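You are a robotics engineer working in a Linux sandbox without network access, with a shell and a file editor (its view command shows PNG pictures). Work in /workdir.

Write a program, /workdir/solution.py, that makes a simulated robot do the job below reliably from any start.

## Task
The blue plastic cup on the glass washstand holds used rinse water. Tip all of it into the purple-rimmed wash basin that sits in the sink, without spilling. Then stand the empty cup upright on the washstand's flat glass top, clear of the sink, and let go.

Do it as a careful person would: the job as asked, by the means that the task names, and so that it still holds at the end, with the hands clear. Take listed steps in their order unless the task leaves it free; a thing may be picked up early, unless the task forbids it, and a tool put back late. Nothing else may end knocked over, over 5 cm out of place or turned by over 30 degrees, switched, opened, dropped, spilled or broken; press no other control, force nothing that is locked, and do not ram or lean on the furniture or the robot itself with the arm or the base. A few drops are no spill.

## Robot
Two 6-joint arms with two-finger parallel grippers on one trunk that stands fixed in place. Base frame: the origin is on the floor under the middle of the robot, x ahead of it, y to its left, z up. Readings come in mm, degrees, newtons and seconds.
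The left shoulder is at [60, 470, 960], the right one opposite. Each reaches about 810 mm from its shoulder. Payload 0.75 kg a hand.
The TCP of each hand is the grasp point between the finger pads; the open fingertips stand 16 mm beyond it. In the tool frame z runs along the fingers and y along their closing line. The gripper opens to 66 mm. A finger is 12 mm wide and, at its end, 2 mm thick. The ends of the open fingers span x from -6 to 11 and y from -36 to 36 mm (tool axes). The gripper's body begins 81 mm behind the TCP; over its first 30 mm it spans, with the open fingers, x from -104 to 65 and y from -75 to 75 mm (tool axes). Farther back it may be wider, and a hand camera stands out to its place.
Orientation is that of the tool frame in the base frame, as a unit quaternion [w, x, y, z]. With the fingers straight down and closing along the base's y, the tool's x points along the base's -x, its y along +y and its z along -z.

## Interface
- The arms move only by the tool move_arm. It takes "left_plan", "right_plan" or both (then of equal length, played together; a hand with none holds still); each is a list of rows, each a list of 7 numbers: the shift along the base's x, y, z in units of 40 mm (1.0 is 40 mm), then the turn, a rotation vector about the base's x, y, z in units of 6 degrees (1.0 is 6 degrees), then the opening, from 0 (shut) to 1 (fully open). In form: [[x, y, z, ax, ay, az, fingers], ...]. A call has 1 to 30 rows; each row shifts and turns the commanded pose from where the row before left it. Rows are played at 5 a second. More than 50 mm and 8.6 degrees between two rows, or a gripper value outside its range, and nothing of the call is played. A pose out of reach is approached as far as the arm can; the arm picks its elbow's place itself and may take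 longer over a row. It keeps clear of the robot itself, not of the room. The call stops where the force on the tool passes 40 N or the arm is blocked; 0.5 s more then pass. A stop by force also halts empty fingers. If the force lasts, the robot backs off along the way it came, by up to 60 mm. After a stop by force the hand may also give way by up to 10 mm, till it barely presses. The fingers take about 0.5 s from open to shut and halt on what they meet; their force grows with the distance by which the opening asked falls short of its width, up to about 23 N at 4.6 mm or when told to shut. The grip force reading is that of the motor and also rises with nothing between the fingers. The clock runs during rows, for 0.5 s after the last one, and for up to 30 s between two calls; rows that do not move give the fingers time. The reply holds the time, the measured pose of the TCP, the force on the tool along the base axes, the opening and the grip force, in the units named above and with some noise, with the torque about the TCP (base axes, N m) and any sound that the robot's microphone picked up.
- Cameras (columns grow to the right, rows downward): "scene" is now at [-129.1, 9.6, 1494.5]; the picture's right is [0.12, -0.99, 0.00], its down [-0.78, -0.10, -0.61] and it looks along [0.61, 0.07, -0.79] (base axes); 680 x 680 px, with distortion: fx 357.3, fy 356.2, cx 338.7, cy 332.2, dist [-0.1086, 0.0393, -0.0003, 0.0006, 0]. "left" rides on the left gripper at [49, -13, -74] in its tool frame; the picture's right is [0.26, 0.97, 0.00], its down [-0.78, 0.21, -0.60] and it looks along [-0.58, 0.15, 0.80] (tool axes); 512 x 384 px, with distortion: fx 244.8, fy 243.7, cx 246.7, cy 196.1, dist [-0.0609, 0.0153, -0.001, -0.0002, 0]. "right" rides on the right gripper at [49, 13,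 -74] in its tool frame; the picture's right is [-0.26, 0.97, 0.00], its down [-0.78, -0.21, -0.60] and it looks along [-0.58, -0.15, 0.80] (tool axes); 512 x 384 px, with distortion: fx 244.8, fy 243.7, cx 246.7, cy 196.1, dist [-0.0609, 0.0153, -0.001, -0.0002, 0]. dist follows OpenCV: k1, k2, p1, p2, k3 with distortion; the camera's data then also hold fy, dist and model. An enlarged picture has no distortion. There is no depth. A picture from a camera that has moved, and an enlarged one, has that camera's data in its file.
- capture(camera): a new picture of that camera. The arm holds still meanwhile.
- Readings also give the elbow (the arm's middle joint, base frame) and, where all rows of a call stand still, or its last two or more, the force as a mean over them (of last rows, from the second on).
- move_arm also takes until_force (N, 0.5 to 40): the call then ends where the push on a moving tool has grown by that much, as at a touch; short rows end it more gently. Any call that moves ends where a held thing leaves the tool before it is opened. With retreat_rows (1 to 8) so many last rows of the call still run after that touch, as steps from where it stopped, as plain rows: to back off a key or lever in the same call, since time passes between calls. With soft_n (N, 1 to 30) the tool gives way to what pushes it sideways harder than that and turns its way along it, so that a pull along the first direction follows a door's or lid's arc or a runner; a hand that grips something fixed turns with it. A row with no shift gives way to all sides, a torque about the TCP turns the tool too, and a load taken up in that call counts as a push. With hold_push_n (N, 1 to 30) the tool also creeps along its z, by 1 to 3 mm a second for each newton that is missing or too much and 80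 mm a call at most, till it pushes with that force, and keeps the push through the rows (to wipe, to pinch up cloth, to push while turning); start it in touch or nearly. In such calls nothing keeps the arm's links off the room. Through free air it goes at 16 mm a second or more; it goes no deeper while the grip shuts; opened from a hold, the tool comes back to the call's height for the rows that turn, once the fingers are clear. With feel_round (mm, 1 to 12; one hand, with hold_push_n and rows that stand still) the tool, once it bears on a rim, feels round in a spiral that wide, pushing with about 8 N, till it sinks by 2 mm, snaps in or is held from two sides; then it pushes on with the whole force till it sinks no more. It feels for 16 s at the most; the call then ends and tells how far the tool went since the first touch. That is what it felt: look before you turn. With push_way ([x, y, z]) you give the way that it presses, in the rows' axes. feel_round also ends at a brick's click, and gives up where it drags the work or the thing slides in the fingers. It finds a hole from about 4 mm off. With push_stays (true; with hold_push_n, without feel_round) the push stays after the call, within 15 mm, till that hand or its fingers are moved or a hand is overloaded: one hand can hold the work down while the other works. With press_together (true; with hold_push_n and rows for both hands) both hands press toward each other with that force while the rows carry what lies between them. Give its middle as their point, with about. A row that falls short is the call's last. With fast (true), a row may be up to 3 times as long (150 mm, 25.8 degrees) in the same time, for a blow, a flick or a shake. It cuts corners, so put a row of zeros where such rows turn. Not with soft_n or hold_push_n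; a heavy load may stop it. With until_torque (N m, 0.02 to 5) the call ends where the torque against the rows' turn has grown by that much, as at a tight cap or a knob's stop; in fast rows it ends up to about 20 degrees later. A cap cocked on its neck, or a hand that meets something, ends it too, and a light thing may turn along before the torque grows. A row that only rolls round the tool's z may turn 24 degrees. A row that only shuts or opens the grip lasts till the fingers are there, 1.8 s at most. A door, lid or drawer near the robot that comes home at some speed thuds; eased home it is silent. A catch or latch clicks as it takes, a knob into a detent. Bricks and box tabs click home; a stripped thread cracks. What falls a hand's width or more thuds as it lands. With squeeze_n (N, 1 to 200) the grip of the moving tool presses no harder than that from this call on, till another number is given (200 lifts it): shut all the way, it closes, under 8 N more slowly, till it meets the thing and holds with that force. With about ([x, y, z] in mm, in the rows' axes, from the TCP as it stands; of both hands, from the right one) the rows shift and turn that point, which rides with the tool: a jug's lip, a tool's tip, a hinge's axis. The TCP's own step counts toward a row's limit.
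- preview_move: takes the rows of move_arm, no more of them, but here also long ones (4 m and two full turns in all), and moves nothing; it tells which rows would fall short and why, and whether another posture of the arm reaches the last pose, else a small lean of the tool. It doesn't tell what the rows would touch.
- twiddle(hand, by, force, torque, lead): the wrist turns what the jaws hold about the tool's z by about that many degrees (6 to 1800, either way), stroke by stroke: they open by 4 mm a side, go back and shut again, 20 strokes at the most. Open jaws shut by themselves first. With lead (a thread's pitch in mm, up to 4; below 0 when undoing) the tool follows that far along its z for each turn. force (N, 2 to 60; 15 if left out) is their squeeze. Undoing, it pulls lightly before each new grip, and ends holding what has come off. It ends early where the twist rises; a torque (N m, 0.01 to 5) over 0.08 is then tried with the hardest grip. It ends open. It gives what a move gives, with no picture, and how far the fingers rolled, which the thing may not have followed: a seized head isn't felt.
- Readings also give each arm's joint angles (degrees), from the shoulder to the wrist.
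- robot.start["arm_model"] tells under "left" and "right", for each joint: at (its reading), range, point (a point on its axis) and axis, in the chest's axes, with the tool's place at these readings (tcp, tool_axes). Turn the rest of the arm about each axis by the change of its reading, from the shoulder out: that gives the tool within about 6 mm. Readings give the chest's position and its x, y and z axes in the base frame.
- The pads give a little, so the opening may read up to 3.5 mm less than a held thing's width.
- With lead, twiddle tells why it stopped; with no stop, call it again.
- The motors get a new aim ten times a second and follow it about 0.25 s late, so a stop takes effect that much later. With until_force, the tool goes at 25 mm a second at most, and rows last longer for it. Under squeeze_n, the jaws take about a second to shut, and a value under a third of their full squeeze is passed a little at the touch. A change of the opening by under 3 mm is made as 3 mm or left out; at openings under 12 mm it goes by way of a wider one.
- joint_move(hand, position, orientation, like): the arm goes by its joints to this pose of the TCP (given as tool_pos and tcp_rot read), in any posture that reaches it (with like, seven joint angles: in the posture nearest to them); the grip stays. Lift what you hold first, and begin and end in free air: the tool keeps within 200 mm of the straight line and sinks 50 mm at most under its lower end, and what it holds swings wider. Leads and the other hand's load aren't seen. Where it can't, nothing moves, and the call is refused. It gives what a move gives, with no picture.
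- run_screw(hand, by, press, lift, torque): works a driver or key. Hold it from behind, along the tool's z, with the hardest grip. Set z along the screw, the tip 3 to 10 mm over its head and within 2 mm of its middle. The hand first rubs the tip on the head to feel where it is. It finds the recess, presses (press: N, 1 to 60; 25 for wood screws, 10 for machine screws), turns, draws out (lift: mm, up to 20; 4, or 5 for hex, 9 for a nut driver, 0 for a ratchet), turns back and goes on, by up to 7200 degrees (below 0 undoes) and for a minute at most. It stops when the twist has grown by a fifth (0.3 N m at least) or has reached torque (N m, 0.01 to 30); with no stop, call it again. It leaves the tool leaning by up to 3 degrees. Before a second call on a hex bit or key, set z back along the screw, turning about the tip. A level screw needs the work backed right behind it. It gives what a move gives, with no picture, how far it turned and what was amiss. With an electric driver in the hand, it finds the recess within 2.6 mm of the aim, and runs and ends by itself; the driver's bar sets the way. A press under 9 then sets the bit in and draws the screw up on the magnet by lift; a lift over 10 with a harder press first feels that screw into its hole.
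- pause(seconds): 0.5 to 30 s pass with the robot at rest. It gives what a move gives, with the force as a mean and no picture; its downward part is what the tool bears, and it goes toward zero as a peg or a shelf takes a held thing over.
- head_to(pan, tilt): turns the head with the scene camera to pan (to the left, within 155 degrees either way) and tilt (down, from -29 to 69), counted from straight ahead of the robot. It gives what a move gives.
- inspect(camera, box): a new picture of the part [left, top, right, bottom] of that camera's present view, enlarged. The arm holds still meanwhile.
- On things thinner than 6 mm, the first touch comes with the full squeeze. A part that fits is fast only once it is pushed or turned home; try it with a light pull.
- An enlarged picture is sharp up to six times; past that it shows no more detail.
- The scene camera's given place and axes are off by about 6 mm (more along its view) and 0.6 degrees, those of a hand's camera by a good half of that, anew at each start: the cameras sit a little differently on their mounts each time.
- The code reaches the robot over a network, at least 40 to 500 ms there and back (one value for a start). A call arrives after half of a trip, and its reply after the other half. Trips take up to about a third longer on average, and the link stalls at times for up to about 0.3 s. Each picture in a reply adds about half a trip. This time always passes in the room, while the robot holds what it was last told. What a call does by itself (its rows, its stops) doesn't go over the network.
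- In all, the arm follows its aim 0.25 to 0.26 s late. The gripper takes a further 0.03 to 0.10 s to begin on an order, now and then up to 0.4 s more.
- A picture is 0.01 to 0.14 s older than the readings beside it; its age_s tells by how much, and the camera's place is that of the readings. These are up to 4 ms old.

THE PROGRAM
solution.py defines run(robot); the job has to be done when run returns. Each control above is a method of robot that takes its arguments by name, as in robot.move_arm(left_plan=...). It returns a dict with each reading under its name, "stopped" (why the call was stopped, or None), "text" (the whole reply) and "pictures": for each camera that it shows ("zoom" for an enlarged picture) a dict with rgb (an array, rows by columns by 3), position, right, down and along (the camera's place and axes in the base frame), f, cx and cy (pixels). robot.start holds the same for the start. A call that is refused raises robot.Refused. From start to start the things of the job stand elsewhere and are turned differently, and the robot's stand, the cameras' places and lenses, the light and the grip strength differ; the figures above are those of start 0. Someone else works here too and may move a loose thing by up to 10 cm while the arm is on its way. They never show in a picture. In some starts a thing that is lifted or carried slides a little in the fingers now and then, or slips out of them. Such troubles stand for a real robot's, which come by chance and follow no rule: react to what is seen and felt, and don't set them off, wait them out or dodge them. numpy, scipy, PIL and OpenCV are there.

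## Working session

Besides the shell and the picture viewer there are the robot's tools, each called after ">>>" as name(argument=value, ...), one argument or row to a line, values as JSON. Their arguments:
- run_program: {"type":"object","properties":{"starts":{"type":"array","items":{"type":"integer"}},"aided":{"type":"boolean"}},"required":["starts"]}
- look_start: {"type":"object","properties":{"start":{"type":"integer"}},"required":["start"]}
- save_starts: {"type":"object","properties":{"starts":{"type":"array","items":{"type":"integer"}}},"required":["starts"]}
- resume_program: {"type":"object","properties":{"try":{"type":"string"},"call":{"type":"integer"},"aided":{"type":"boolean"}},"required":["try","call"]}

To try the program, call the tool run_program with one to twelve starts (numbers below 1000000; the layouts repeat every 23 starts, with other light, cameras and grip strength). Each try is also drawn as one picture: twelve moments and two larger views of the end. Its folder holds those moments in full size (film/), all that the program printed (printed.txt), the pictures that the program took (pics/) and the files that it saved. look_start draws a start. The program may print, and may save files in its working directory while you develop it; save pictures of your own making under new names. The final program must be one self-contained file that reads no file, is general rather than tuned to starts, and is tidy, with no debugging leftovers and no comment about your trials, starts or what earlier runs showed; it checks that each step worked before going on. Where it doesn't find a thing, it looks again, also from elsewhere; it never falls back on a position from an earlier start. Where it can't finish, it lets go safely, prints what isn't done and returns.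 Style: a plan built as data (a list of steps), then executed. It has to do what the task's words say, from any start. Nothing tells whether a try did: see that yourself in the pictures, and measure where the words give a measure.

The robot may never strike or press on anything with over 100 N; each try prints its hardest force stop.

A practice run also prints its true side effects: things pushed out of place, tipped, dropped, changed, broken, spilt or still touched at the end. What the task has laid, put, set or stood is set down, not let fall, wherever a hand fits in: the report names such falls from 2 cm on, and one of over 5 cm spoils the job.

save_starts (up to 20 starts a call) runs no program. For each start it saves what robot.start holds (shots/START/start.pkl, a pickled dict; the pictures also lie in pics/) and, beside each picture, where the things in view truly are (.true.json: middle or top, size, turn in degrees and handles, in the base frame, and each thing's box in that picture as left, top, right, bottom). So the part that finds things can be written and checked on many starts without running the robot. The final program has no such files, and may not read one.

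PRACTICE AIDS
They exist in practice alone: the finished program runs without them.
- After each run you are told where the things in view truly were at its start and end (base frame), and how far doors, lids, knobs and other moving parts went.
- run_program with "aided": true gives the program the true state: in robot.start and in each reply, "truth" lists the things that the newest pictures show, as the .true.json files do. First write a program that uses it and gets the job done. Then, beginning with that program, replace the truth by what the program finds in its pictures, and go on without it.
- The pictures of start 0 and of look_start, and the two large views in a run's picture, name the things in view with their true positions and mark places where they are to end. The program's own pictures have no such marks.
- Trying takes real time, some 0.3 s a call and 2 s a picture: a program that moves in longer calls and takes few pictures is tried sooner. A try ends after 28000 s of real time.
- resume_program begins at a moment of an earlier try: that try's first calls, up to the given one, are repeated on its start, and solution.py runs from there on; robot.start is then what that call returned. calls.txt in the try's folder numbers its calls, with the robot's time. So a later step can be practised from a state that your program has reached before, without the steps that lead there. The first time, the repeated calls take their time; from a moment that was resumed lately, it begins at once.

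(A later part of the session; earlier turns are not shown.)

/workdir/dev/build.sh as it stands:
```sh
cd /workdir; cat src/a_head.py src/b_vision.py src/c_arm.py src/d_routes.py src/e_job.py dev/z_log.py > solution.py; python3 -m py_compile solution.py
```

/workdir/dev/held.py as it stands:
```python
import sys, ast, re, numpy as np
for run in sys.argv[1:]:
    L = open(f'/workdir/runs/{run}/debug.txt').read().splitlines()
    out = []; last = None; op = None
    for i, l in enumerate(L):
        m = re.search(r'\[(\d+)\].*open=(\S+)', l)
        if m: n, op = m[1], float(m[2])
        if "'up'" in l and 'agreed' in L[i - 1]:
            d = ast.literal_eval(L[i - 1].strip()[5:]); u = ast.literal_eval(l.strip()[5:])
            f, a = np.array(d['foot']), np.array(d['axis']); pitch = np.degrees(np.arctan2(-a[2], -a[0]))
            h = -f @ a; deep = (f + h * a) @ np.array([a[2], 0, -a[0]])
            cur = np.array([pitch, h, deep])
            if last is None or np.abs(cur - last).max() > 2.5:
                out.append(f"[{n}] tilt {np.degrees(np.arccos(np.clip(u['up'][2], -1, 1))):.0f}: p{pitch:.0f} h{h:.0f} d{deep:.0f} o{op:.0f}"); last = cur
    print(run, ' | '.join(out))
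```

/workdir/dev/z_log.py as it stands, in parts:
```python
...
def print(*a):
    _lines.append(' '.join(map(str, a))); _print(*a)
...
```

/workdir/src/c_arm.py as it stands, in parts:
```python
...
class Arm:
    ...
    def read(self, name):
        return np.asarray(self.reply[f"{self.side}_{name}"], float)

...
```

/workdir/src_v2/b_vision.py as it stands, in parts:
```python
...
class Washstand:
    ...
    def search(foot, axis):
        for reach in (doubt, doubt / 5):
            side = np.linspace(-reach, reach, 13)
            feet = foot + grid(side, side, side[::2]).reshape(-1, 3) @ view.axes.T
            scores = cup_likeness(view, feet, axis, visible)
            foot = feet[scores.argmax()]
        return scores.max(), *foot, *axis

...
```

View /workdir/out/a.png

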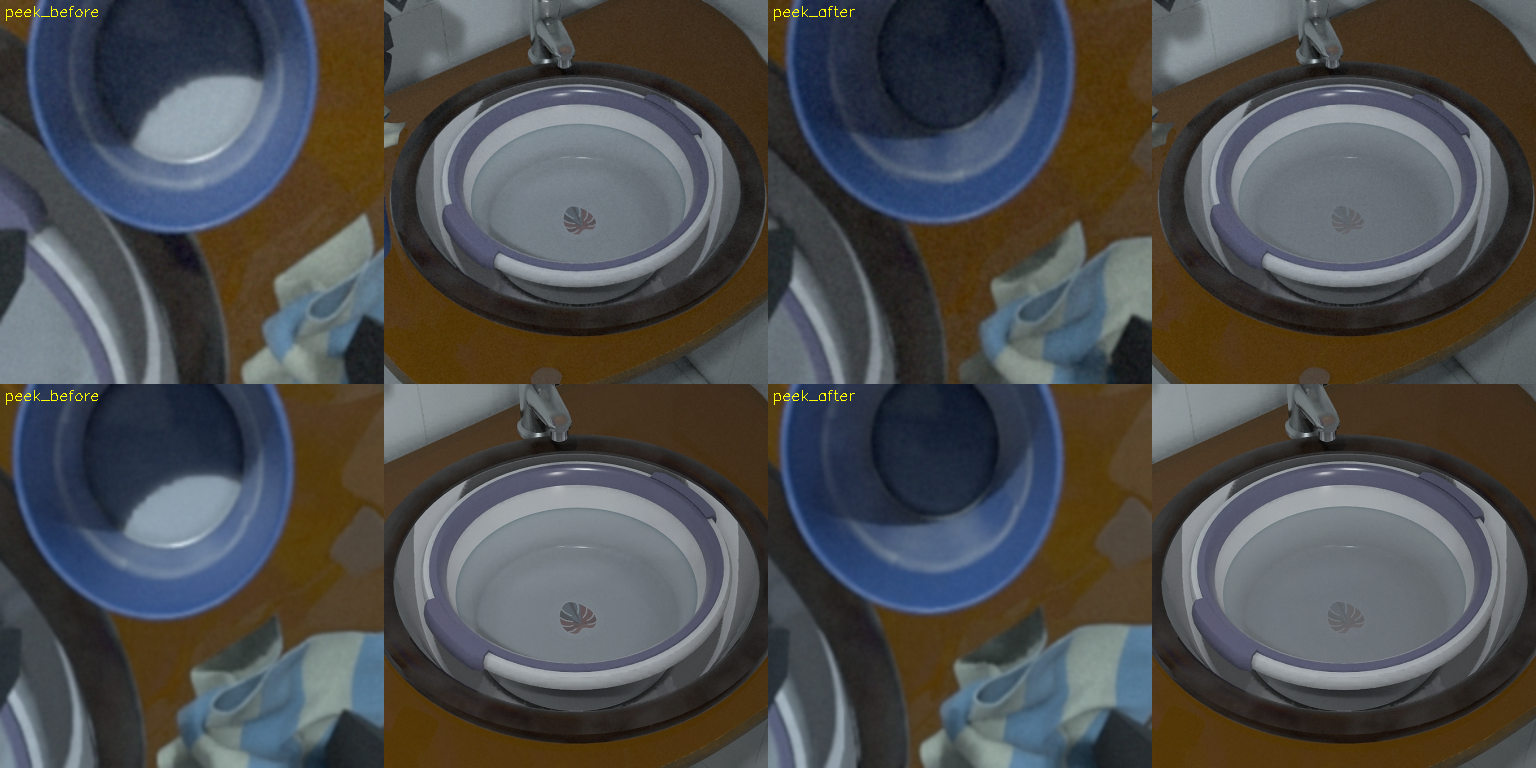

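View /workdir/runs/023_start205/film.png

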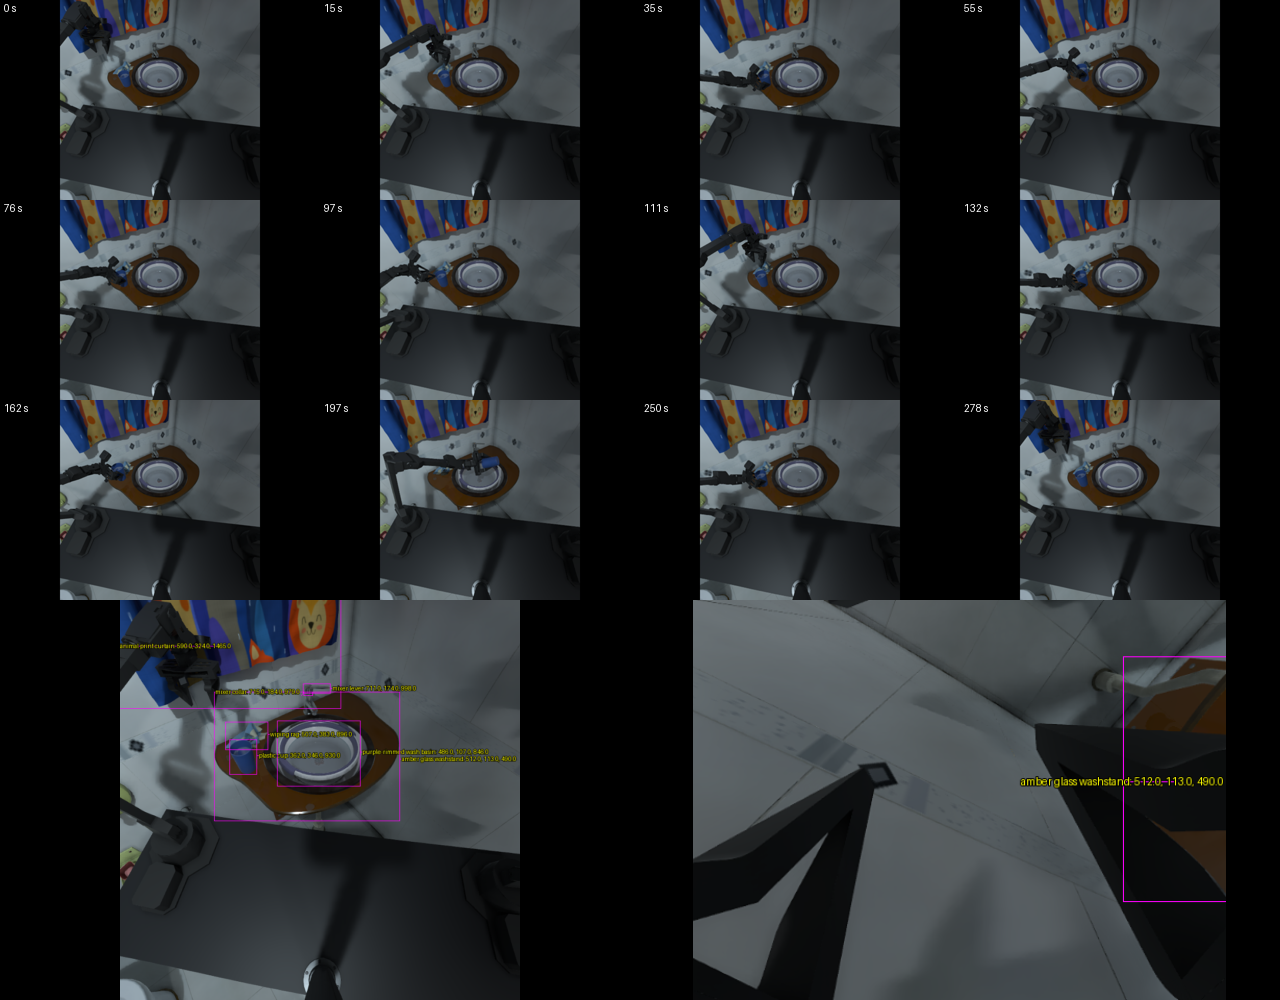

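```bash
cd /workdir && python3 dev/brief.py 023_start209 | sed -n 30,75p; python3 dev/brief.py 023_start206 | sed -n 30,75p; grep -E "rows=" runs/023_start209/debug.txt | sed -n 13,32p | cut -c1-220
```

```text
[27] left ag0.90 lk0.79 tool[21.2 -0.1 21.9] cost 0.0 [0.5 0.8 -0.7 -0.3 2.5 0.8 397 320]
[28] t=45.3 r7 o66.0  at[395 321 929] miss[-0.1 -0.5 -0.6]
[29] left ag0.84 lk0.81 tool[37 0.2 32] cost 0.6 [0.5 0.8 -0.7 -0.4 2.6 0.9 397 320]
[30] t=54.0 r7 o62.9 
[31] left ag0.94 lk0.93 tool[38 -0.1 33] cup[399 320 933] tilt 0
[32] t=58.1 r9 o62.9  at[396 320 998] miss[-0.9 -0.9 -2.2]
[33] left ag0.93 lk0.93 tool[38 -0.1 33] cup[398 319 998] tilt 0
[34] scene
      pour=22.00 way=-1.00 extra=0.00 cross=20.60 z=1000.00 basin=[521 77 895]
[35] t=65.5 r23 o62.4  at[520 81 999] miss[0.3 1.3 -1.4]
[36] left ag0.92 lk0.92 tool[34 -0.2 32] cup[521 78 1002] tilt 0
[37] t=71.4 r20 o62.4  at[494 48 987] miss[-0.1 -0.6 0.5]
[38] left ag0.89 lk0.89 tool[34 -0.6 32] cup[497 47 990] tilt 26
[39] t=76.9 r17 o62.4  at[481 23.7 984] miss[0.5 0.3 -0.5]
[40] left ag0.92 lk0.92 tool[34 -0.6 33] cup[484 23.6 986] tilt 46
[41] t=82.4 r18 o62.2  at[475 3.9 975] miss[0.2 0.0 -0.8]
[42] left ag0.93 lk0.93 tool[34 -0.2 33] cup[479 4.8 976] tilt 68
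[43] t=88.5 r21 o61.9  at[484 -8.5 988] miss[-0.3 -0.5 2.3]
[44] left ag0.94 lk0.94 tool[34 -0.1 33] cup[488 -6.8 987] tilt 93
[45] t=93.8 r16 o61.9  at[508 -2.9 1013] miss[0.6 0.6 -0.4]
[46] left ag1.00 lk0.99 tool[33 -0.2 33] cup[510 -1.3 1010] tilt 117
[47] t=99.1 r16 o61.9  at[540 16.0 1035] miss[0.2 -0.1 0.6]
[48] left ag0.99 lk0.98 tool[34 -0.2 32] cup[541 16.6 1031] tilt 136
[49] pause {seconds: 2
[50] left ag0.98 lk0.98 tool[34 -0.2 33] cup[541 16.3 1031] tilt 135
[51] t=108.8 r18 o60.7  at[483 -8.0 984] miss[-0.2 0.1 -1.2]
[52] t=112.9 r16 o60.2  at[479 23.8 985] miss[-0.9 0.2 0.0]
[53] t=117.0 r16 o60.2  at[520 80 983] miss[0.6 0.6 4.6]
[54] left ag0.91 lk0.68 tool[25.6 -0.7 26.8] cup[522 77 997] tilt 0
[55] scene
      merit=51.79 cross=20.60 bend=-22.00 foot=[396 316 880] own=[-262 86 880]
[56] t=120.9 r5 o60.2  at[521 81 996] miss[0.9 0.7 -4.4]
[57] t=124.8 r15 o59.3  at[390 318 1002] miss[-2.3 -1.2 2.1]
[58] left ag0.92 lk0.69 tool[20.7 -0.0 23.3] cup[393 315 1021] tilt 0
[59] t=128.7 r9 o59.3  at[392 319 941] miss[-0.1 0.4 2.0]
[60] left ag0.95 lk0.93 tool[21.6 0.0 23.0] cup[397 315 959] tilt 0
[61] t=133.2 r11 o59.3  at[392 319 920] miss[0.3 0.1 -0.9]
[62] t=134.9 r4 o59.3  at[392 320 918] miss[0.4 0.3 0.3]
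[63] t=136.6 r4 o59.3  at[392 320 915] miss[-0.6 0.4 -0.1]
[64] t=138.4 r4 o59.3  at[392 320 912] miss[0.2 -0.1 -0.6]
[65] t=140.2 r4 o59.5  at[392 319 912] miss[-0.3 -1.0 2.3]
[66] t=141.8 r4 o59.3  at[392 319 911] miss[0.5 -0.3 1.6]
[67] t=143.4 r4 o59.3  at[393 318 910] miss[0.8 -0.6 1.8]
[68] t=145.1 r4 o59.3  at[394 318 912] miss[1.1 -0.1 1.5]
[69] left ag0.90 lk0.90 tool[21.9 -0.1 21.5] cup[398 315 932] tilt 0
      touched=1.00 foot=[397 315 882] lean=0.26 gap=1.41
[27] left ag0.89 lk0.80 tool[37 1.0 33] cost 0.0 [-0.0 -0.0 0.2 1.2 0.4 1.9 417 334]
[28] t=37.6 r7 o64.1 
[29] left ag0.97 lk0.96 tool[37 0.4 33] cup[417 334 930] tilt 0
[30] t=40.8 r9 o64.1  at[415 335 998] miss[0.6 0.7 -2.1]
[31] left ag0.94 lk0.94 tool[37 0.3 33] cup[418 335 998] tilt 0
[32] scene
      pour=22.00 way=-1.00 extra=0.00 cross=20.60 z=1000.00 basin=[521 68 895]
[33] t=47.7 r24 o63.6  at[519 71 999] miss[-0.3 -0.4 -0.9]
[34] left ag0.96 lk0.96 tool[37 0.1 32] cup[521 69 1000] tilt 0
[35] t=52.9 r19 o63.6  at[495 41 987] miss[-0.4 0.7 -1.8]
[36] left ag0.92 lk0.92 tool[38 -0.2 32] cup[496 40 988] tilt 24
[37] t=57.9 r17 o63.6  at[481 16.1 988] miss[0.1 -0.5 0.9]
[38] left ag0.95 lk0.95 tool[38 0.0 32] cup[482 15.7 988] tilt 46
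[39] t=62.9 r18 o63.6  at[475 -2.0 975] miss[-0.4 0.4 -1.9]
[40] left ag0.96 lk0.96 tool[38 0.1 32] cup[476 -2.1 974] tilt 68
[41] t=68.5 r21 o63.1  at[485 -15.1 989] miss[1.1 -1.2 4.6]
[42] left ag0.98 lk0.98 tool[38 0.1 32] cup[487 -15.1 989] tilt 95
[43] t=73.4 r16 o63.1  at[508 -9.7 1010] miss[1.1 0.4 -1.1]
[44] left ag1.00 lk1.00 tool[37 0.0 32] cup[509 -9.8 1009] tilt 117
[45] t=78.2 r16 o63.1  at[540 8.1 1033] miss[-0.1 -0.1 0.9]
[46] left ag0.98 lk0.98 tool[38 -0.1 32] cup[540 7.4 1032] tilt 136
[47] pause {seconds: 2
[48] left ag0.99 lk0.99 tool[38 -0.1 32] cup[540 7.4 1032] tilt 136
[49] t=87.8 r18 o61.2  at[482 -13.4 982] miss[-1.4 0.3 -2.5]
[50] t=91.7 r16 o61.2  at[480 17.8 987] miss[0.2 1.2 0.3]
[51] t=95.5 r16 o61.2  at[521 69 985] miss[0.7 -0.6 4.1]
[52] left ag0.91 lk0.91 tool[37 0.5 24.9] cup[520 72 991] tilt 0
[53] scene
      merit=51.83 cross=20.60 bend=22.00 foot=[417 331 880] own=[-262 126 880]
[54] t=98.5 r5 o61.2  at[520 69 998] miss[-0.8 -0.3 -2.2]
[55] t=102.3 r16 o61.2  at[420 332 1001] miss[-0.1 1.6 1.1]
[56] left ag0.90 lk0.90 tool[38 0.4 25.1] cup[417 333 1006] tilt 0
[57] t=105.1 r7 o60.5  at[420 329 953] miss[-0.3 -1.7 -0.4]
[58] left ag0.92 lk0.92 tool[36 0.7 20.4] cup[416 330 962] tilt 0
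[59] t=108.7 r10 o60.5  at[421 331 931] miss[-0.1 0.6 0.5]
[60] t=110.2 r4 o60.5  at[422 330 928] miss[0.2 -0.5 -0.7]
[61] t=111.6 r4 o60.5  at[422 330 926] miss[0.1 0.0 0.4]
[62] t=113.1 r4 o60.5  at[422 331 924] miss[0.0 0.4 0.0]
[63] t=114.5 r4 o60.5  at[421 331 922] miss[-0.6 -0.1 0.5]
[64] t=116.0 r4 o60.5  at[422 330 921] miss[0.7 -0.5 1.8]
[65] t=117.5 r4 o60.5  at[423 330 921] miss[1.6 -0.1 2.3]
[66] t=119.0 r4 o60.5  at[423 329 921] miss[-0.4 -0.5 0.2]
[67] left ag0.92 lk0.92 tool[36 0.6 19.3] cup[418 331 931] tilt 0
      touched=1.00 foot=[418 330 881] lean=0.37 gap=0.39
[68] t=122.5 r7 o66.0 
[69] t=124.0 r4 o66.0  at[425 327 920] miss[1.0 -0.8 -0.2]
    [28] t=45.3 rows=7 pos=[392.5, 327.5, 926.7] q=[15.1, -11.1, 0.0, 146.1, 104.1, 15.2, -118.2] F=[0.6, 1.2, -6.9] open=66.0 grip=0.1  
    [30] t=54.0 rows=7 pos=[394.2, 327.3, 929.3] q=[15.2, -11.3, 0.0, 145.9, 104.9, 15.0, -119.0] F=[4.9, -0.7, 0.5] open=62.9 grip=32.0  
    [32] t=58.1 rows=9 pos=[397.6, 324.2, 1000.4] q=[15.4, -21.0, 0.0, 139.0, 55.1, 18.1, -66.6] F=[1.5, -4.4, -8.1] open=62.9 grip=31.5  
    [35] t=65.5 rows=23 pos=[521.8, 79.8, 1005.9] q=[34.5, 21.9, 0.0, 85.7, 40.8, 27.2, -52.5] F=[-14.7, 10.0, -4.0] open=62.4 grip=29.5  
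    [37] t=71.4 rows=20 pos=[496.4, 48.9, 992.2] q=[38.0, 22.6, 0.0, 89.7, 57.0, 22.2, -38.3] F=[3.4, -0.5, 5.2] open=62.4 grip=29.5  
    [39] t=76.9 rows=17 pos=[482.4, 26.1, 987.7] q=[40.4, 23.6, 0.0, 91.6, 75.3, 19.4, -32.0] F=[1.7, 0.2, 4.7] open=62.4 grip=30.1  
    [41] t=82.4 rows=18 pos=[475.7, 7.1, 975.5] q=[41.7, 26.4, 0.0, 92.5, 98.0, 20.3, -29.4] F=[-0.6, -0.4, 4.0] open=62.2 grip=30.1  
    [43] t=88.5 rows=21 pos=[483.1, -5.7, 986.5] q=[41.8, 28.4, 0.0, 90.9, 113.8, 23.3, -13.5] F=[-9.3, 7.4, 3.2] open=61.9 grip=28.9  
    [45] t=93.8 rows=16 pos=[506.4, -0.8, 1010.6] q=[39.9, 29.3, 0.0, 88.4, 121.6, 26.2, 10.6] F=[-11.5, 10.4, 1.5] open=61.9 grip=28.7  
    [47] t=99.1 rows=16 pos=[538.2, 16.8, 1031.9] q=[36.7, 30.8, 0.0, 86.5, 131.0, 31.2, 32.4] F=[-13.4, 9.5, 2.0] open=61.9 grip=28.5  
    [51] t=108.8 rows=18 pos=[482.5, -5.2, 982.9] q=[41.5, 28.8, 0.0, 90.8, 112.2, 24.1, -12.0] F=[14.5, -11.1, -7.5] open=60.7 grip=31.7  
    [52] t=112.9 rows=16 pos=[480.6, 26.1, 988.4] q=[40.1, 23.6, 0.0, 91.5, 75.2, 21.0, -32.0] F=[16.1, -11.7, -4.6] open=60.2 grip=30.3  
    [53] t=117.0 rows=16 pos=[521.9, 79.3, 990.6] q=[34.4, 23.5, 0.0, 85.2, 40.2, 28.4, -52.5] F=[3.9, -3.3, -7.2] open=60.2 grip=30.0  
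    [56] t=120.9 rows=5 pos=[522.7, 79.6, 1003.1] q=[34.5, 22.9, 0.0, 83.5, 36.9, 30.1, -49.0] F=[0.5, -1.2, -9.8] open=60.2 grip=30.6  
    [57] t=124.8 rows=15 pos=[392.0, 320.7, 1005.3] q=[16.1, -22.0, 0.0, 137.9, 47.8, 20.4, -60.8] F=[12.0, -6.3, -1.2] open=59.3 grip=27.3  
    [59] t=128.7 rows=9 pos=[391.7, 325.1, 940.4] q=[16.0, -13.7, 0.0, 144.1, 82.4, 14.0, -96.3] F=[1.9, 1.8, 4.6] open=59.3 grip=27.3  
    [61] t=133.2 rows=11 pos=[388.1, 325.2, 916.4] q=[15.6, -9.7, 0.0, 147.5, 113.5, 16.3, -127.7] F=[0.3, -2.9, 5.4] open=59.3 grip=27.3  
    [62] t=134.9 rows=4 pos=[388.2, 325.4, 914.0] q=[15.6, -9.2, 0.0, 147.7, 116.0, 16.5, -130.2] F=[0.6, -1.9, 5.6] open=59.3 grip=26.5  
    [63] t=136.6 rows=4 pos=[387.3, 325.7, 911.2] q=[15.6, -8.8, 0.0, 148.0, 118.0, 16.8, -132.2] F=[1.0, -0.9, 4.8] open=59.3 grip=27.4  
    [64] t=138.4 rows=4 pos=[387.1, 325.4, 907.9] q=[15.8, -8.2, 0.0, 148.3, 120.9, 17.1, -135.1] F=[-1.4, -0.1, 6.9] open=59.3 grip=27.5  
```

```bash
cd /workdir && sh dev/build.sh && echo built
```

```text
built
```

>>> run_program(
  starts=[212,213,214,215,216,217,218,219,220,221,222,237],
)

```text
start 212: the program ran to its end; ended at 144 s after 80 calls; force stops 0; side effects: none; picture: runs/024_start212/film.png
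truly, at the start (base frame, mm): plastic cup middle [394.0, 301.0, 930.0], turned 98.0 degrees; purple-rimmed wash basin middle [557.0, 107.0, 846.0], turned -42.0 degrees; amber glass washstand middle [583.0, 113.0, 490.0], turned -45.0 degrees; wiping rag middle [577.0, 383.0, 896.0], its own corners [[518.0, 468.0, 881.0], [502.0, 391.0, 890.0], [621.0, 327.0, 887.0], [608.0, 367.0, 883.0]], 38% lying open
truly, at the end (base frame, mm): plastic cup middle [429.0, 345.0, 930.0], turned 105.0 degrees; purple-rimmed wash basin middle [557.0, 107.0, 846.0], turned -42.0 degrees; amber glass washstand middle [583.0, 113.0, 490.0], turned -45.0 degrees; wiping rag middle [577.0, 383.0, 896.0], its own corners [[518.0, 468.0, 881.0], [502.0, 391.0, 890.0], [621.0, 327.0, 887.0], [608.0, 367.0, 883.0]], 38% lying open
truly, parts that move: low wall tap lever turns from 0 (shut) to 80 (open) degrees: 0 at the start, 0 to 0 on the way, 0 at the end; mixer collar turns from -60 (shut) to 60 (open) degrees: 50.2 at the start, 50.2 to 50.2 on the way, 50.2 at the end; mixer lever turns from 0 (shut) to 28 (open) degrees: -0 at the start, -0 to -0 on the way, -0 at the end
Done: the water is in the basin, and the empty cup stands on the glass.

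start 213: the program ran to its end; ended at 143 s after 74 calls; force stops 0; side effects: none; picture: runs/024_start213/film.png
truly, at the start (base frame, mm): plastic cup middle [366.0, 354.0, 930.0], turned 40.0 degrees; purple-rimmed wash basin middle [486.0, 107.0, 846.0], turned -42.0 degrees; amber glass washstand middle [512.0, 113.0, 490.0], turned -45.0 degrees; wiping rag middle [507.0, 383.0, 896.0], its own corners [[447.0, 468.0, 881.0], [431.0, 391.0, 890.0], [551.0, 327.0, 887.0], [537.0, 367.0, 883.0]], 38% lying open; animal print curtain middle [590.0, 324.0, 1465.0], its own corners [[341.0, 540.0, 1137.0], [836.0, 89.0, 1131.0], [849.0, 62.0, 1800.0], [356.0, 554.0, 1800.0]], 5% lying open
truly, at the end (base frame, mm): plastic cup middle [371.0, 355.0, 930.0], turned 43.0 degrees; purple-rimmed wash basin middle [486.0, 107.0, 846.0], turned -42.0 degrees; amber glass washstand middle [512.0, 113.0, 490.0], turned -45.0 degrees; wiping rag middle [507.0, 383.0, 896.0], its own corners [[447.0, 468.0, 881.0], [431.0, 391.0, 890.0], [551.0, 327.0, 887.0], [537.0, 367.0, 883.0]], 38% lying open; animal print curtain middle [590.0, 324.0, 1465.0], its own corners [[341.0, 540.0, 1137.0], [836.0, 89.0, 1131.0], [849.0, 62.0, 1800.0], [356.0, 554.0, 1800.0]], 5% lying open
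truly, parts that move: mixer collar turns from -60 (shut) to 60 (open) degrees: 50.2 at the start, 50.2 to 50.2 on the way, 50.2 at the end; mixer lever turns from 0 (shut) to 28 (open) degrees: -0 at the start, -0 to -0 on the way, -0 at the end; low wall tap lever turns from 0 (shut) to 80 (open) degrees: 0 at the start, 0 to 0 on the way, 0 at the end
Done: the water is in the basin, and the empty cup stands on the glass.

start 214: the program ran to its end; ended at 123 s after 67 calls; force stops 0; side effects: none; picture: runs/024_start214/film.png
truly, at the start (base frame, mm): plastic cup middle [481.0, -4.0, 930.0], turned 99.0 degrees; purple-rimmed wash basin middle [420.0, -268.0, 846.0], turned -87.0 degrees; amber glass washstand middle [442.0, -283.0, 490.0], turned -90.0 degrees; mixer lever middle [626.0, -380.0, 998.0], turned to -0.0 degrees (shut 0.0, open 28.0); mixer collar middle [636.0, -375.0, 979.0], turned to 50.2 degrees (shut -60.0, open 60.0); wiping rag middle [629.0, -88.0, 896.0], its own corners [[647.0, 15.0, 881.0], [581.0, -28.0, 890.0], [620.0, -159.0, 887.0], [640.0, -120.0, 883.0]], 38% lying open
truly, at the end (base frame, mm): plastic cup middle [514.0, -3.0, 930.0], turned 97.0 degrees; purple-rimmed wash basin middle [420.0, -268.0, 846.0], turned -87.0 degrees; amber glass washstand middle [442.0, -283.0, 490.0], turned -90.0 degrees; mixer lever middle [626.0, -380.0, 998.0], turned to -0.0 degrees (shut 0.0, open 28.0); mixer collar middle [636.0, -375.0, 979.0], turned to 50.2 degrees (shut -60.0, open 60.0); wiping rag middle [629.0, -88.0, 896.0], its own corners [[647.0, 15.0, 881.0], [581.0, -28.0, 890.0], [620.0, -159.0, 887.0], [640.0, -120.0, 883.0]], 38% lying open
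truly, parts that move: mixer lever turns from 0 (shut) to 28 (open) degrees: -0 at the start, -0 to -0 on the way, -0 at the end; mixer collar turns from -60 (shut) to 60 (open) degrees: 50.2 at the start, 50.2 to 50.2 on the way, 50.2 at the end; low wall tap lever turns from 0 (shut) to 80 (open) degrees: 0 at the start, 0 to 0 on the way, 0 at the end
Done: the water is in the basin, and the empty cup stands on the glass.

start 215: the program ran to its end; ended at 153 s after 69 calls; force stops 0; side effects: none; picture: runs/024_start215/film.png
truly, at the start (base frame, mm): plastic cup middle [354.0, 334.0, 930.0], turned 69.0 degrees; purple-rimmed wash basin middle [486.0, 107.0, 846.0], turned -42.0 degrees; amber glass washstand middle [512.0, 113.0, 490.0], turned -45.0 degrees; wiping rag middle [507.0, 383.0, 896.0], its own corners [[447.0, 468.0, 881.0], [431.0, 391.0, 890.0], [551.0, 327.0, 887.0], [537.0, 367.0, 883.0]], 38% lying open; animal print curtain middle [590.0, 324.0, 1465.0], its own corners [[341.0, 540.0, 1137.0], [836.0, 89.0, 1131.0], [849.0, 62.0, 1800.0], [356.0, 554.0, 1800.0]], 5% lying open
truly, at the end (base frame, mm): plastic cup middle [363.0, 339.0, 930.0], turned 68.0 degrees; purple-rimmed wash basin middle [486.0, 107.0, 846.0], turned -42.0 degrees; amber glass washstand middle [512.0, 113.0, 490.0], turned -45.0 degrees; wiping rag middle [507.0, 383.0, 896.0], its own corners [[447.0, 468.0, 881.0], [431.0, 391.0, 890.0], [551.0, 327.0, 887.0], [537.0, 367.0, 883.0]], 38% lying open; animal print curtain middle [590.0, 324.0, 1465.0], its own corners [[341.0, 540.0, 1137.0], [836.0, 89.0, 1131.0], [849.0, 62.0, 1800.0], [356.0, 554.0, 1800.0]], 5% lying open
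truly, parts that move: mixer lever turns from 0 (shut) to 28 (open) degrees: -0 at the start, -0 to -0 on the way, -0 at the end; mixer collar turns from -60 (shut) to 60 (open) degrees: 50.2 at the start, 50.2 to 50.2 on the way, 50.2 at the end; low wall tap lever turns from 0 (shut) to 80 (open) degrees: 0 at the start, 0 to 0 on the way, 0 at the end
Done: the water is in the basin, and the empty cup stands on the glass.

start 216: the program ran to its end; ended at 150 s after 81 calls; force stops 0; side effects: none; picture: runs/024_start216/film.png
truly, at the start (base frame, mm): plastic cup middle [337.0, 326.0, 930.0], turned 41.0 degrees; purple-rimmed wash basin middle [486.0, 107.0, 846.0], turned -42.0 degrees; amber glass washstand middle [512.0, 113.0, 490.0], turned -45.0 degrees; wiping rag middle [507.0, 383.0, 896.0], its own corners [[447.0, 468.0, 881.0], [431.0, 391.0, 890.0], [551.0, 327.0, 887.0], [537.0, 367.0, 883.0]], 38% lying open; animal print curtain middle [590.0, 324.0, 1465.0], its own corners [[341.0, 540.0, 1137.0], [836.0, 89.0, 1131.0], [849.0, 62.0, 1800.0], [356.0, 554.0, 1800.0]], 5% lying open
truly, at the end (base frame, mm): plastic cup middle [371.0, 361.0, 930.0], turned 48.0 degrees; purple-rimmed wash basin middle [486.0, 107.0, 846.0], turned -42.0 degrees; amber glass washstand middle [512.0, 113.0, 490.0], turned -45.0 degrees; wiping rag middle [507.0, 383.0, 896.0], its own corners [[447.0, 468.0, 881.0], [431.0, 391.0, 890.0], [551.0, 327.0, 887.0], [537.0, 367.0, 883.0]], 38% lying open; animal print curtain middle [590.0, 324.0, 1465.0], its own corners [[341.0, 540.0, 1137.0], [836.0, 89.0, 1131.0], [849.0, 62.0, 1800.0], [356.0, 554.0, 1800.0]], 5% lying open
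truly, parts that move: low wall tap lever turns from 0 (shut) to 80 (open) degrees: 0 at the start, 0 to 0 on the way, 0 at the end; mixer collar turns from -60 (shut) to 60 (open) degrees: 50.2 at the start, 50.2 to 50.2 on the way, 50.2 at the end; mixer lever turns from 0 (shut) to 28 (open) degrees: -0 at the start, -0 to -0 on the way, -0 at the end
Done: the water is in the basin, and the empty cup stands on the glass.

start 217: the program ran to its end; ended at 133 s after 69 calls; force stops 0; side effects: none; picture: runs/024_start217/film.png
truly, at the start (base frame, mm): plastic cup middle [435.0, 303.0, 930.0], turned -127.0 degrees; purple-rimmed wash basin middle [522.0, 72.0, 846.0], turned -42.0 degrees; amber glass washstand middle [548.0, 77.0, 490.0], turned -45.0 degrees; wiping rag middle [542.0, 347.0, 896.0], its own corners [[482.0, 432.0, 881.0], [467.0, 356.0, 890.0], [586.0, 291.0, 887.0], [573.0, 332.0, 883.0]], 38% lying open; animal print curtain middle [625.0, 289.0, 1465.0], its own corners [[377.0, 504.0, 1137.0], [871.0, 53.0, 1131.0], [885.0, 26.0, 1800.0], [392.0, 519.0, 1800.0]], 5% lying open
truly, at the end (base frame, mm): plastic cup middle [420.0, 317.0, 930.0], turned -122.0 degrees; purple-rimmed wash basin middle [522.0, 72.0, 846.0], turned -42.0 degrees; amber glass washstand middle [548.0, 77.0, 490.0], turned -45.0 degrees; wiping rag middle [542.0, 347.0, 896.0], its own corners [[482.0, 432.0, 881.0], [467.0, 356.0, 890.0], [586.0, 291.0, 887.0], [573.0, 332.0, 883.0]], 38% lying open; animal print curtain middle [625.0, 289.0, 1465.0], its own corners [[377.0, 504.0, 1137.0], [871.0, 53.0, 1131.0], [885.0, 26.0, 1800.0], [392.0, 519.0, 1800.0]], 5% lying open
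truly, parts that move: mixer lever turns from 0 (shut) to 28 (open) degrees: -0 at the start, -0 to -0 on the way, -0 at the end; mixer collar turns from -60 (shut) to 60 (open) degrees: 50.2 at the start, 50.2 to 50.2 on the way, 50.2 at the end; low wall tap lever turns from 0 (shut) to 80 (open) degrees: 0 at the start, 0 to 0 on the way, 0 at the end
Done: the water is in the basin, and the empty cup stands on the glass.

start 218: the program ran to its end; ended at 134 s after 75 calls; force stops 0; side effects: none; picture: runs/024_start218/film.png
truly, at the start (base frame, mm): plastic cup middle [362.0, 328.0, 930.0], turned 54.0 degrees; purple-rimmed wash basin middle [486.0, 107.0, 846.0], turned -42.0 degrees; amber glass washstand middle [512.0, 113.0, 490.0], turned -45.0 degrees; wiping rag middle [507.0, 383.0, 896.0], its own corners [[447.0, 468.0, 881.0], [431.0, 391.0, 890.0], [551.0, 327.0, 887.0], [537.0, 367.0, 883.0]], 38% lying open; animal print curtain middle [590.0, 324.0, 1465.0], its own corners [[341.0, 540.0, 1137.0], [836.0, 89.0, 1131.0], [849.0, 62.0, 1800.0], [356.0, 554.0, 1800.0]], 5% lying open
truly, at the end (base frame, mm): plastic cup middle [381.0, 382.0, 930.0], turned 64.0 degrees; purple-rimmed wash basin middle [486.0, 107.0, 846.0], turned -42.0 degrees; amber glass washstand middle [512.0, 113.0, 490.0], turned -45.0 degrees; wiping rag middle [507.0, 383.0, 896.0], its own corners [[447.0, 468.0, 881.0], [431.0, 391.0, 890.0], [551.0, 327.0, 887.0], [537.0, 367.0, 883.0]], 38% lying open; animal print curtain middle [590.0, 324.0, 1465.0], its own corners [[341.0, 540.0, 1137.0], [836.0, 89.0, 1131.0], [849.0, 62.0, 1800.0], [356.0, 554.0, 1800.0]], 5% lying open
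truly, parts that move: mixer lever turns from 0 (shut) to 28 (open) degrees: -0 at the start, -0 to -0 on the way, -0 at the end; mixer collar turns from -60 (shut) to 60 (open) degrees: 50.2 at the start, 50.2 to 50.2 on the way, 50.2 at the end; low wall tap lever turns from 0 (shut) to 80 (open) degrees: 0 at the start, 0 to 0 on the way, 0 at the end
Done: the water is in the basin, and the empty cup stands on the glass.

start 219: the program ran to its end; ended at 129 s after 76 calls; force stops 0; side effects: none; picture: runs/024_start219/film.png
truly, at the start (base frame, mm): plastic cup middle [414.0, 301.0, 930.0], turned -49.0 degrees; purple-rimmed wash basin middle [557.0, 107.0, 846.0], turned -42.0 degrees; amber glass washstand middle [583.0, 113.0, 490.0], turned -45.0 degrees; wiping rag middle [577.0, 383.0, 896.0], its own corners [[518.0, 468.0, 881.0], [502.0, 391.0, 890.0], [621.0, 327.0, 887.0], [608.0, 367.0, 883.0]], 38% lying open
truly, at the end (base frame, mm): plastic cup middle [431.0, 346.0, 930.0], turned -40.0 degrees; purple-rimmed wash basin middle [557.0, 107.0, 846.0], turned -42.0 degrees; amber glass washstand middle [583.0, 113.0, 490.0], turned -45.0 degrees; wiping rag middle [577.0, 383.0, 896.0], its own corners [[518.0, 468.0, 881.0], [502.0, 391.0, 890.0], [621.0, 327.0, 887.0], [608.0, 367.0, 883.0]], 38% lying open
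truly, parts that move: mixer lever turns from 0 (shut) to 28 (open) degrees: -0 at the start, -0 to -0 on the way, -0 at the end; mixer collar turns from -60 (shut) to 60 (open) degrees: 50.2 at the start, 50.2 to 50.2 on the way, 50.2 at the end; low wall tap lever turns from 0 (shut) to 80 (open) degrees: 0 at the start, 0 to 0 on the way, 0 at the end
Done: the water is in the basin, and the empty cup stands on the glass.

start 220: the program ran to its end; ended at 124 s after 71 calls; force stops 0; side effects: none; picture: runs/024_start220/film.png
truly, at the start (base frame, mm): plastic cup middle [416.0, 322.0, 930.0], turned 126.0 degrees; purple-rimmed wash basin middle [522.0, 72.0, 846.0], turned -42.0 degrees; amber glass washstand middle [548.0, 77.0, 490.0], turned -45.0 degrees; wiping rag middle [542.0, 347.0, 896.0], its own corners [[482.0, 432.0, 881.0], [467.0, 356.0, 890.0], [586.0, 291.0, 887.0], [573.0, 332.0, 883.0]], 38% lying open; animal print curtain middle [625.0, 289.0, 1465.0], its own corners [[377.0, 504.0, 1137.0], [871.0, 53.0, 1131.0], [885.0, 26.0, 1800.0], [392.0, 519.0, 1800.0]], 5% lying open
truly, at the end (base frame, mm): plastic cup middle [423.0, 318.0, 930.0], turned 120.0 degrees; purple-rimmed wash basin middle [522.0, 72.0, 846.0], turned -42.0 degrees; amber glass washstand middle [548.0, 77.0, 490.0], turned -45.0 degrees; wiping rag middle [542.0, 347.0, 896.0], its own corners [[482.0, 432.0, 881.0], [467.0, 356.0, 890.0], [586.0, 291.0, 887.0], [573.0, 332.0, 883.0]], 38% lying open; animal print curtain middle [625.0, 289.0, 1465.0], its own corners [[377.0, 504.0, 1137.0], [871.0, 53.0, 1131.0], [885.0, 26.0, 1800.0], [392.0, 519.0, 1800.0]], 5% lying open
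truly, parts that move: mixer lever turns from 0 (shut) to 28 (open) degrees: -0 at the start, -0 to -0 on the way, -0 at the end; mixer collar turns from -60 (shut) to 60 (open) degrees: 50.2 at the start, 50.2 to 50.2 on the way, 50.2 at the end; low wall tap lever turns from 0 (shut) to 80 (open) degrees: 0 at the start, 0 to 0 on the way, 0 at the end
Done: the water is in the basin, and the empty cup stands on the glass.

start 221: the program ran to its end; ended at 297 s after 174 calls; force stops 0; side effects: none; picture: runs/024_start221/film.png
truly, at the start (base frame, mm): plastic cup middle [370.0, 276.0, 930.0], turned 139.0 degrees; purple-rimmed wash basin middle [522.0, 72.0, 846.0], turned -42.0 degrees; amber glass washstand middle [548.0, 77.0, 490.0], turned -45.0 degrees; wiping rag middle [542.0, 347.0, 896.0], its own corners [[482.0, 432.0, 881.0], [467.0, 356.0, 890.0], [586.0, 291.0, 887.0], [573.0, 332.0, 883.0]], 38% lying open; animal print curtain middle [625.0, 289.0, 1465.0], its own corners [[377.0, 504.0, 1137.0], [871.0, 53.0, 1131.0], [885.0, 26.0, 1800.0], [392.0, 519.0, 1800.0]], 5% lying open
truly, at the end (base frame, mm): plastic cup middle [393.0, 304.0, 930.0], turned 139.0 degrees; purple-rimmed wash basin middle [522.0, 72.0, 846.0], turned -42.0 degrees; amber glass washstand middle [548.0, 77.0, 490.0], turned -45.0 degrees; wiping rag middle [542.0, 347.0, 896.0], its own corners [[482.0, 432.0, 881.0], [467.0, 356.0, 890.0], [586.0, 291.0, 887.0], [573.0, 332.0, 883.0]], 38% lying open; animal print curtain middle [625.0, 289.0, 1465.0], its own corners [[377.0, 504.0, 1137.0], [871.0, 53.0, 1131.0], [885.0, 26.0, 1800.0], [392.0, 519.0, 1800.0]], 5% lying open
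truly, parts that move: low wall tap lever turns from 0 (shut) to 80 (open) degrees: 0 at the start, 0 to 0 on the way, 0 at the end; mixer collar turns from -60 (shut) to 60 (open) degrees: 50.2 at the start, 50.2 to 50.2 on the way, 50.2 at the end; mixer lever turns from 0 (shut) to 28 (open) degrees: -0 at the start, -0 to -0 on the way, -0 at the end
Could not carry the cup over the basin: the cup has slipped in the fingers and is to be taken anew.
Could not carry the cup over the basin: the cup has slipped in the fingers and is to be taken anew.
Done: the water is in the basin, and the empty cup stands on the glass.

start 222: the program ran to its end; ended at 136 s after 78 calls; force stops 0; side effects: none; picture: runs/024_start222/film.png
truly, at the start (base frame, mm): plastic cup middle [345.0, 318.0, 930.0], turned -64.0 degrees; purple-rimmed wash basin middle [486.0, 107.0, 846.0], turned -42.0 degrees; amber glass washstand middle [512.0, 113.0, 490.0], turned -45.0 degrees; wiping rag middle [507.0, 383.0, 896.0], its own corners [[447.0, 468.0, 881.0], [431.0, 391.0, 890.0], [551.0, 327.0, 887.0], [537.0, 367.0, 883.0]], 38% lying open; animal print curtain middle [590.0, 324.0, 1465.0], its own corners [[341.0, 540.0, 1137.0], [836.0, 89.0, 1131.0], [849.0, 62.0, 1800.0], [356.0, 554.0, 1800.0]], 5% lying open
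truly, at the end (base frame, mm): plastic cup middle [362.0, 342.0, 930.0], turned -58.0 degrees; purple-rimmed wash basin middle [486.0, 107.0, 846.0], turned -42.0 degrees; amber glass washstand middle [512.0, 113.0, 490.0], turned -45.0 degrees; wiping rag middle [507.0, 383.0, 896.0], its own corners [[447.0, 468.0, 881.0], [431.0, 391.0, 890.0], [551.0, 327.0, 887.0], [537.0, 367.0, 883.0]], 38% lying open; animal print curtain middle [590.0, 324.0, 1465.0], its own corners [[341.0, 540.0, 1137.0], [836.0, 89.0, 1131.0], [849.0, 62.0, 1800.0], [356.0, 554.0, 1800.0]], 5% lying open
truly, parts that move: low wall tap lever turns from 0 (shut) to 80 (open) degrees: 0 at the start, 0 to 0 on the way, 0 at the end; mixer collar turns from -60 (shut) to 60 (open) degrees: 50.2 at the start, 50.2 to 50.2 on the way, 50.2 at the end; mixer lever turns from 0 (shut) to 28 (open) degrees: -0 at the start, -0 to -0 on the way, -0 at the end
Done: the water is in the basin, and the empty cup stands on the glass.

start 237: the program ran to its end; ended at 128 s after 71 calls; force stops 0; side effects: none; picture: runs/024_start237/film.png
truly, at the start (base frame, mm): plastic cup middle [481.0, -4.0, 930.0], turned 99.0 degrees; purple-rimmed wash basin middle [420.0, -268.0, 846.0], turned -87.0 degrees; amber glass washstand middle [442.0, -283.0, 490.0], turned -90.0 degrees; mixer lever middle [626.0, -380.0, 998.0], turned to -0.0 degrees (shut 0.0, open 28.0); mixer collar middle [636.0, -375.0, 979.0], turned to 50.2 degrees (shut -60.0, open 60.0)
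truly, at the end (base frame, mm): plastic cup middle [493.0, -15.0, 930.0], turned 87.0 degrees; purple-rimmed wash basin middle [420.0, -268.0, 846.0], turned -87.0 degrees; amber glass washstand middle [442.0, -283.0, 490.0], turned -90.0 degrees; mixer lever middle [626.0, -380.0, 998.0], turned to -0.0 degrees (shut 0.0, open 28.0); mixer collar middle [636.0, -375.0, 979.0], turned to 50.2 degrees (shut -60.0, open 60.0)
truly, parts that move: mixer lever turns from 0 (shut) to 28 (open) degrees: -0 at the start, -0 to -0 on the way, -0 at the end; mixer collar turns from -60 (shut) to 60 (open) degrees: 50.2 at the start, 50.2 to 50.2 on the way, 50.2 at the end; low wall tap lever turns from 0 (shut) to 80 (open) degrees: 0 at the start, 0 to 0 on the way, 0 at the end
Done: the water is in the basin, and the empty cup stands on the glass.
```

```bash
cd /workdir && cat > dev/stats.py <<'EOF'
import sys, re, ast, glob, numpy as np
for run in sorted(sum((glob.glob(f'/workdir/runs/{p}*') for p in sys.argv[1:]), [])):
    L = open(run + '/debug.txt').read().splitlines()
    N = [ast.literal_eval(l.strip()[5:].replace('-inf', '-9e9')) for l in L if l.strip().startswith('note ')]
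    q = np.array([ast.literal_eval(re.search(r'q=(\[.*?\])', l)[1]) for l in L if 'rows=' in l])
    F = np.array([ast.literal_eval(re.search(r'F=(\[.*?\])', l)[1]) for l in L if 'rows=' in l])
    g = lambda k, c=lambda d: True: [d[k] for d in N if k in d and c(d)]
    st = lambda d: 'axis' in d and 'seen' in d
    print(run.split('/')[-1], f"j5min {q[:,5].min():.0f} j3max {q[:,3].max():.0f} j4 {np.abs(q[:,4]).max():.0f} j6 {np.abs(q[:,6]).max():.0f} miss {max(np.linalg.norm(m) for m in g('missed')):.1f} turn {max(np.linalg.norm(m) for m in g('turned')):.1f} F {np.linalg.norm(F,axis=1).max():.0f}",
          f"ag {min(g('agreed', st)):.2f} lk {min(g('likeness', st)):.2f} held {min(g('agreed', lambda d: not st(d))):.2f} cost {max(g('cost')):.1f}",
          'gap', g('gap'), 'lean', g('lean'), 'spare', g('spare'), 'bend', g('bend'), 'sound' if any('sound' in l or 'hear' in l for l in L) else '')
EOF
python3 dev/stats.py 023 024; python3 dev/held.py $(cd runs; ls -d 024_*)
```

```text
023_start200 j5min 18 j3max 159 j4 133 j6 136 miss 2.8 turn 0.8 F 18 ag 0.76 lk 0.76 held 0.90 cost 1.0 gap [-0.48] lean [0.37] spare [32.57] bend [-22.0, -22.0] 
023_start201 j5min 17 j3max 155 j4 123 j6 135 miss 4.8 turn 1.0 F 20 ag 0.76 lk 0.78 held 0.92 cost 0.6 gap [1.0] lean [1.72] spare [31.21] bend [-22.0, -22.0] 
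023_start202 j5min 17 j3max 159 j4 133 j6 136 miss 4.5 turn 0.9 F 18 ag 0.84 lk 0.75 held 0.89 cost 1.2 gap [0.18] lean [0.28] spare [33.53] bend [-22.0, -22.0] 
023_start203 j5min 18 j3max 160 j4 134 j6 138 miss 3.3 turn 0.8 F 17 ag 0.80 lk 0.76 held 0.84 cost 0.8 gap [-0.42] lean [0.49] spare [30.46] bend [-22.0, -22.0] 
023_start204 j5min 18 j3max 160 j4 137 j6 137 miss 3.5 turn 0.9 F 18 ag 0.76 lk 0.77 held 0.90 cost 0.8 gap [-0.39] lean [0.46] spare [30.27] bend [-22.0, -22.0] 
023_start205 j5min 18 j3max 158 j4 138 j6 133 miss 4.8 turn 0.9 F 19 ag 0.72 lk 0.81 held 0.93 cost 1.1 gap [-0.25, -0.94] lean [0.63, 1.21] spare [31.45] bend [-22.0, -22.0, -22.0, -22.0] 
023_start206 j5min 17 j3max 151 j4 129 j6 142 miss 5.2 turn 1.0 F 18 ag 0.89 lk 0.78 held 0.90 cost 1.0 gap [0.39] lean [0.37] spare [46.17] bend [22.0, 22.0] 
023_start207 j5min 17 j3max 160 j4 138 j6 134 miss 3.0 turn 0.7 F 18 ag 0.83 lk 0.80 held 0.90 cost 0.5 gap [0.49] lean [0.34] spare [30.13] bend [-22.0, -22.0] 
023_start208 j5min 18 j3max 162 j4 135 j6 138 miss 3.4 turn 0.8 F 19 ag 0.78 lk 0.79 held 0.90 cost 0.5 gap [1.03] lean [0.18] spare [29.38] bend [-22.0, -22.0] 
023_start209 j5min 14 j3max 153 j4 131 j6 141 miss 4.7 turn 0.9 F 20 ag 0.78 lk 0.77 held 0.89 cost 0.9 gap [1.41] lean [0.26] spare [34.6] bend [-22.0, -22.0] 
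023_start210 j5min 18 j3max 158 j4 133 j6 134 miss 3.7 turn 0.9 F 20 ag 0.76 lk 0.79 held 0.90 cost 0.8 gap [1.1] lean [0.65] spare [36.04] bend [-22.0, -22.0] 
023_start211 j5min 16 j3max 162 j4 132 j6 131 miss 3.2 turn 1.0 F 20 ag 0.73 lk 0.80 held 0.91 cost 2.0 gap [0.27] lean [1.44] spare [32.21] bend [-22.0, -22.0] 
024_start212 j5min 16 j3max 152 j4 125 j6 138 miss 4.2 turn 0.9 F 21 ag 0.78 lk 0.80 held 0.93 cost 1.5 gap [0.0] lean [0.53] spare [30.9] bend [-22.0, -22.0] 
024_start213 j5min 18 j3max 159 j4 134 j6 131 miss 3.9 turn 1.0 F 17 ag 0.75 lk 0.80 held 0.89 cost 1.6 gap [1.19] lean [0.23] spare [38.02] bend [-22.0, -22.0] 
024_start214 j5min 19 j3max 138 j4 144 j6 83 miss 4.7 turn 1.1 F 20 ag 0.90 lk 0.73 held 0.85 cost 0.8 gap [-0.26] lean [0.32] spare [30.71] bend [-22.0, -22.0] 
024_start215 j5min 14 j3max 160 j4 145 j6 135 miss 4.2 turn 1.2 F 18 ag 0.83 lk 0.77 held 0.90 cost 0.9 gap [1.07] lean [0.62] spare [30.94] bend [-22.0, -22.0] 
024_start216 j5min 14 j3max 163 j4 143 j6 135 miss 3.8 turn 1.1 F 19 ag 0.87 lk 0.78 held 0.91 cost 2.0 gap [-0.09] lean [0.38] spare [32.13] bend [-22.0, -22.0] 
024_start217 j5min 14 j3max 150 j4 124 j6 135 miss 3.3 turn 1.0 F 20 ag 0.86 lk 0.82 held 0.87 cost 2.8 gap [2.26] lean [0.26] spare [31.47] bend [-22.0, -22.0] 
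024_start218 j5min 23 j3max 151 j4 132 j6 124 miss 4.5 turn 0.9 F 18 ag 0.64 lk 0.84 held 0.91 cost 1.2 gap [0.45] lean [0.22] spare [30.7] bend [-50.0, -50.0] 
024_start219 j5min 22 j3max 146 j4 131 j6 127 miss 6.6 turn 1.1 F 20 ag 0.79 lk 0.80 held 0.94 cost 1.0 gap [0.14] lean [0.49] spare [31.63] bend [-35.0, -35.0] 
024_start220 j5min 16 j3max 150 j4 137 j6 132 miss 4.7 turn 0.8 F 21 ag 0.82 lk 0.83 held 0.90 cost 0.8 gap [1.47] lean [0.07] spare [33.87] bend [22.0, 22.0] 
024_start221 j5min 13 j3max 155 j4 128 j6 134 miss 6.4 turn 1.1 F 20 ag 0.76 lk 0.77 held 0.90 cost 3.0 gap [0.45, 0.3, 0.43] lean [0.22, 0.51, 0.25] spare [31.3] bend [-22.0, -22.0, -22.0, -22.0, -22.0, -22.0] 
024_start222 j5min 16 j3max 160 j4 134 j6 141 miss 5.1 turn 1.1 F 18 ag 0.85 lk 0.79 held 0.88 cost 0.4 gap [1.68] lean [0.58] spare [30.32] bend [-22.0, -22.0] 
024_start237 j5min 19 j3max 138 j4 144 j6 83 miss 5.7 turn 0.9 F 19 ag 0.85 lk 0.74 held 0.85 cost 0.7 gap [0.17] lean [1.01] spare [30.64] bend [-22.0, -35.0] 
024_start212 [27] tilt 0: p38 h51 d3 o64
024_start213 [24] tilt 0: p38 h51 d5 o64
024_start214 [19] tilt 0: p38 h51 d3 o64
024_start215 [21] tilt 0: p38 h52 d3 o63 | [23] tilt 0: p43 h61 d3 o65 | [27] tilt 0: p46 h54 d3 o63 | [31] tilt 44: p48 h48 d4 o62 | [49] tilt 0: p44 h44 d3 o61 | [59] tilt 0: p41 h42 d4 o61
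024_start216 [27] tilt 0: p38 h49 d4 o63 | [32] tilt 0: p40 h46 d3 o62 | [36] tilt 46: p41 h41 d4 o62 | [50] tilt 0: p41 h37 d4 o60 | [54] tilt 0: p42 h34 d4 o60
024_start217 [19] tilt 0: p38 h49 d4 o64 | [24] tilt 0: p40 h48 d1 o63
024_start218 [27] tilt 0: p37 h53 d3 o64
024_start219 [26] tilt 0: p38 h51 d2 o63 | [53] tilt 0: p41 h44 d3 o62
024_start220 [19] tilt 0: p38 h49 d2 o64 | [24] tilt 0: p42 h42 d2 o62
024_start221 [19] tilt 0: p38 h49 d3 o63 | [21] tilt 8: p47 h64 d1 o65 | [66] tilt 0: p38 h50 d3 o63 | [68] tilt 8: p45 h63 d1 o65 | [126] tilt 0: p38 h48 d3 o63 | [131] tilt 0: p41 h40 d4 o61 | [137] tilt 68: p40 h34 d5 o60
024_start222 [27] tilt 0: p38 h49 d4 o63 | [36] tilt 47: p41 h40 d4 o61 | [42] tilt 117: p41 h35 d4 o60 | [50] tilt 0: p40 h31 d5 o60 | [66] tilt 0: p38 h28 d5 o59
024_start237 [21] tilt 0: p38 h52 d3 o64
```

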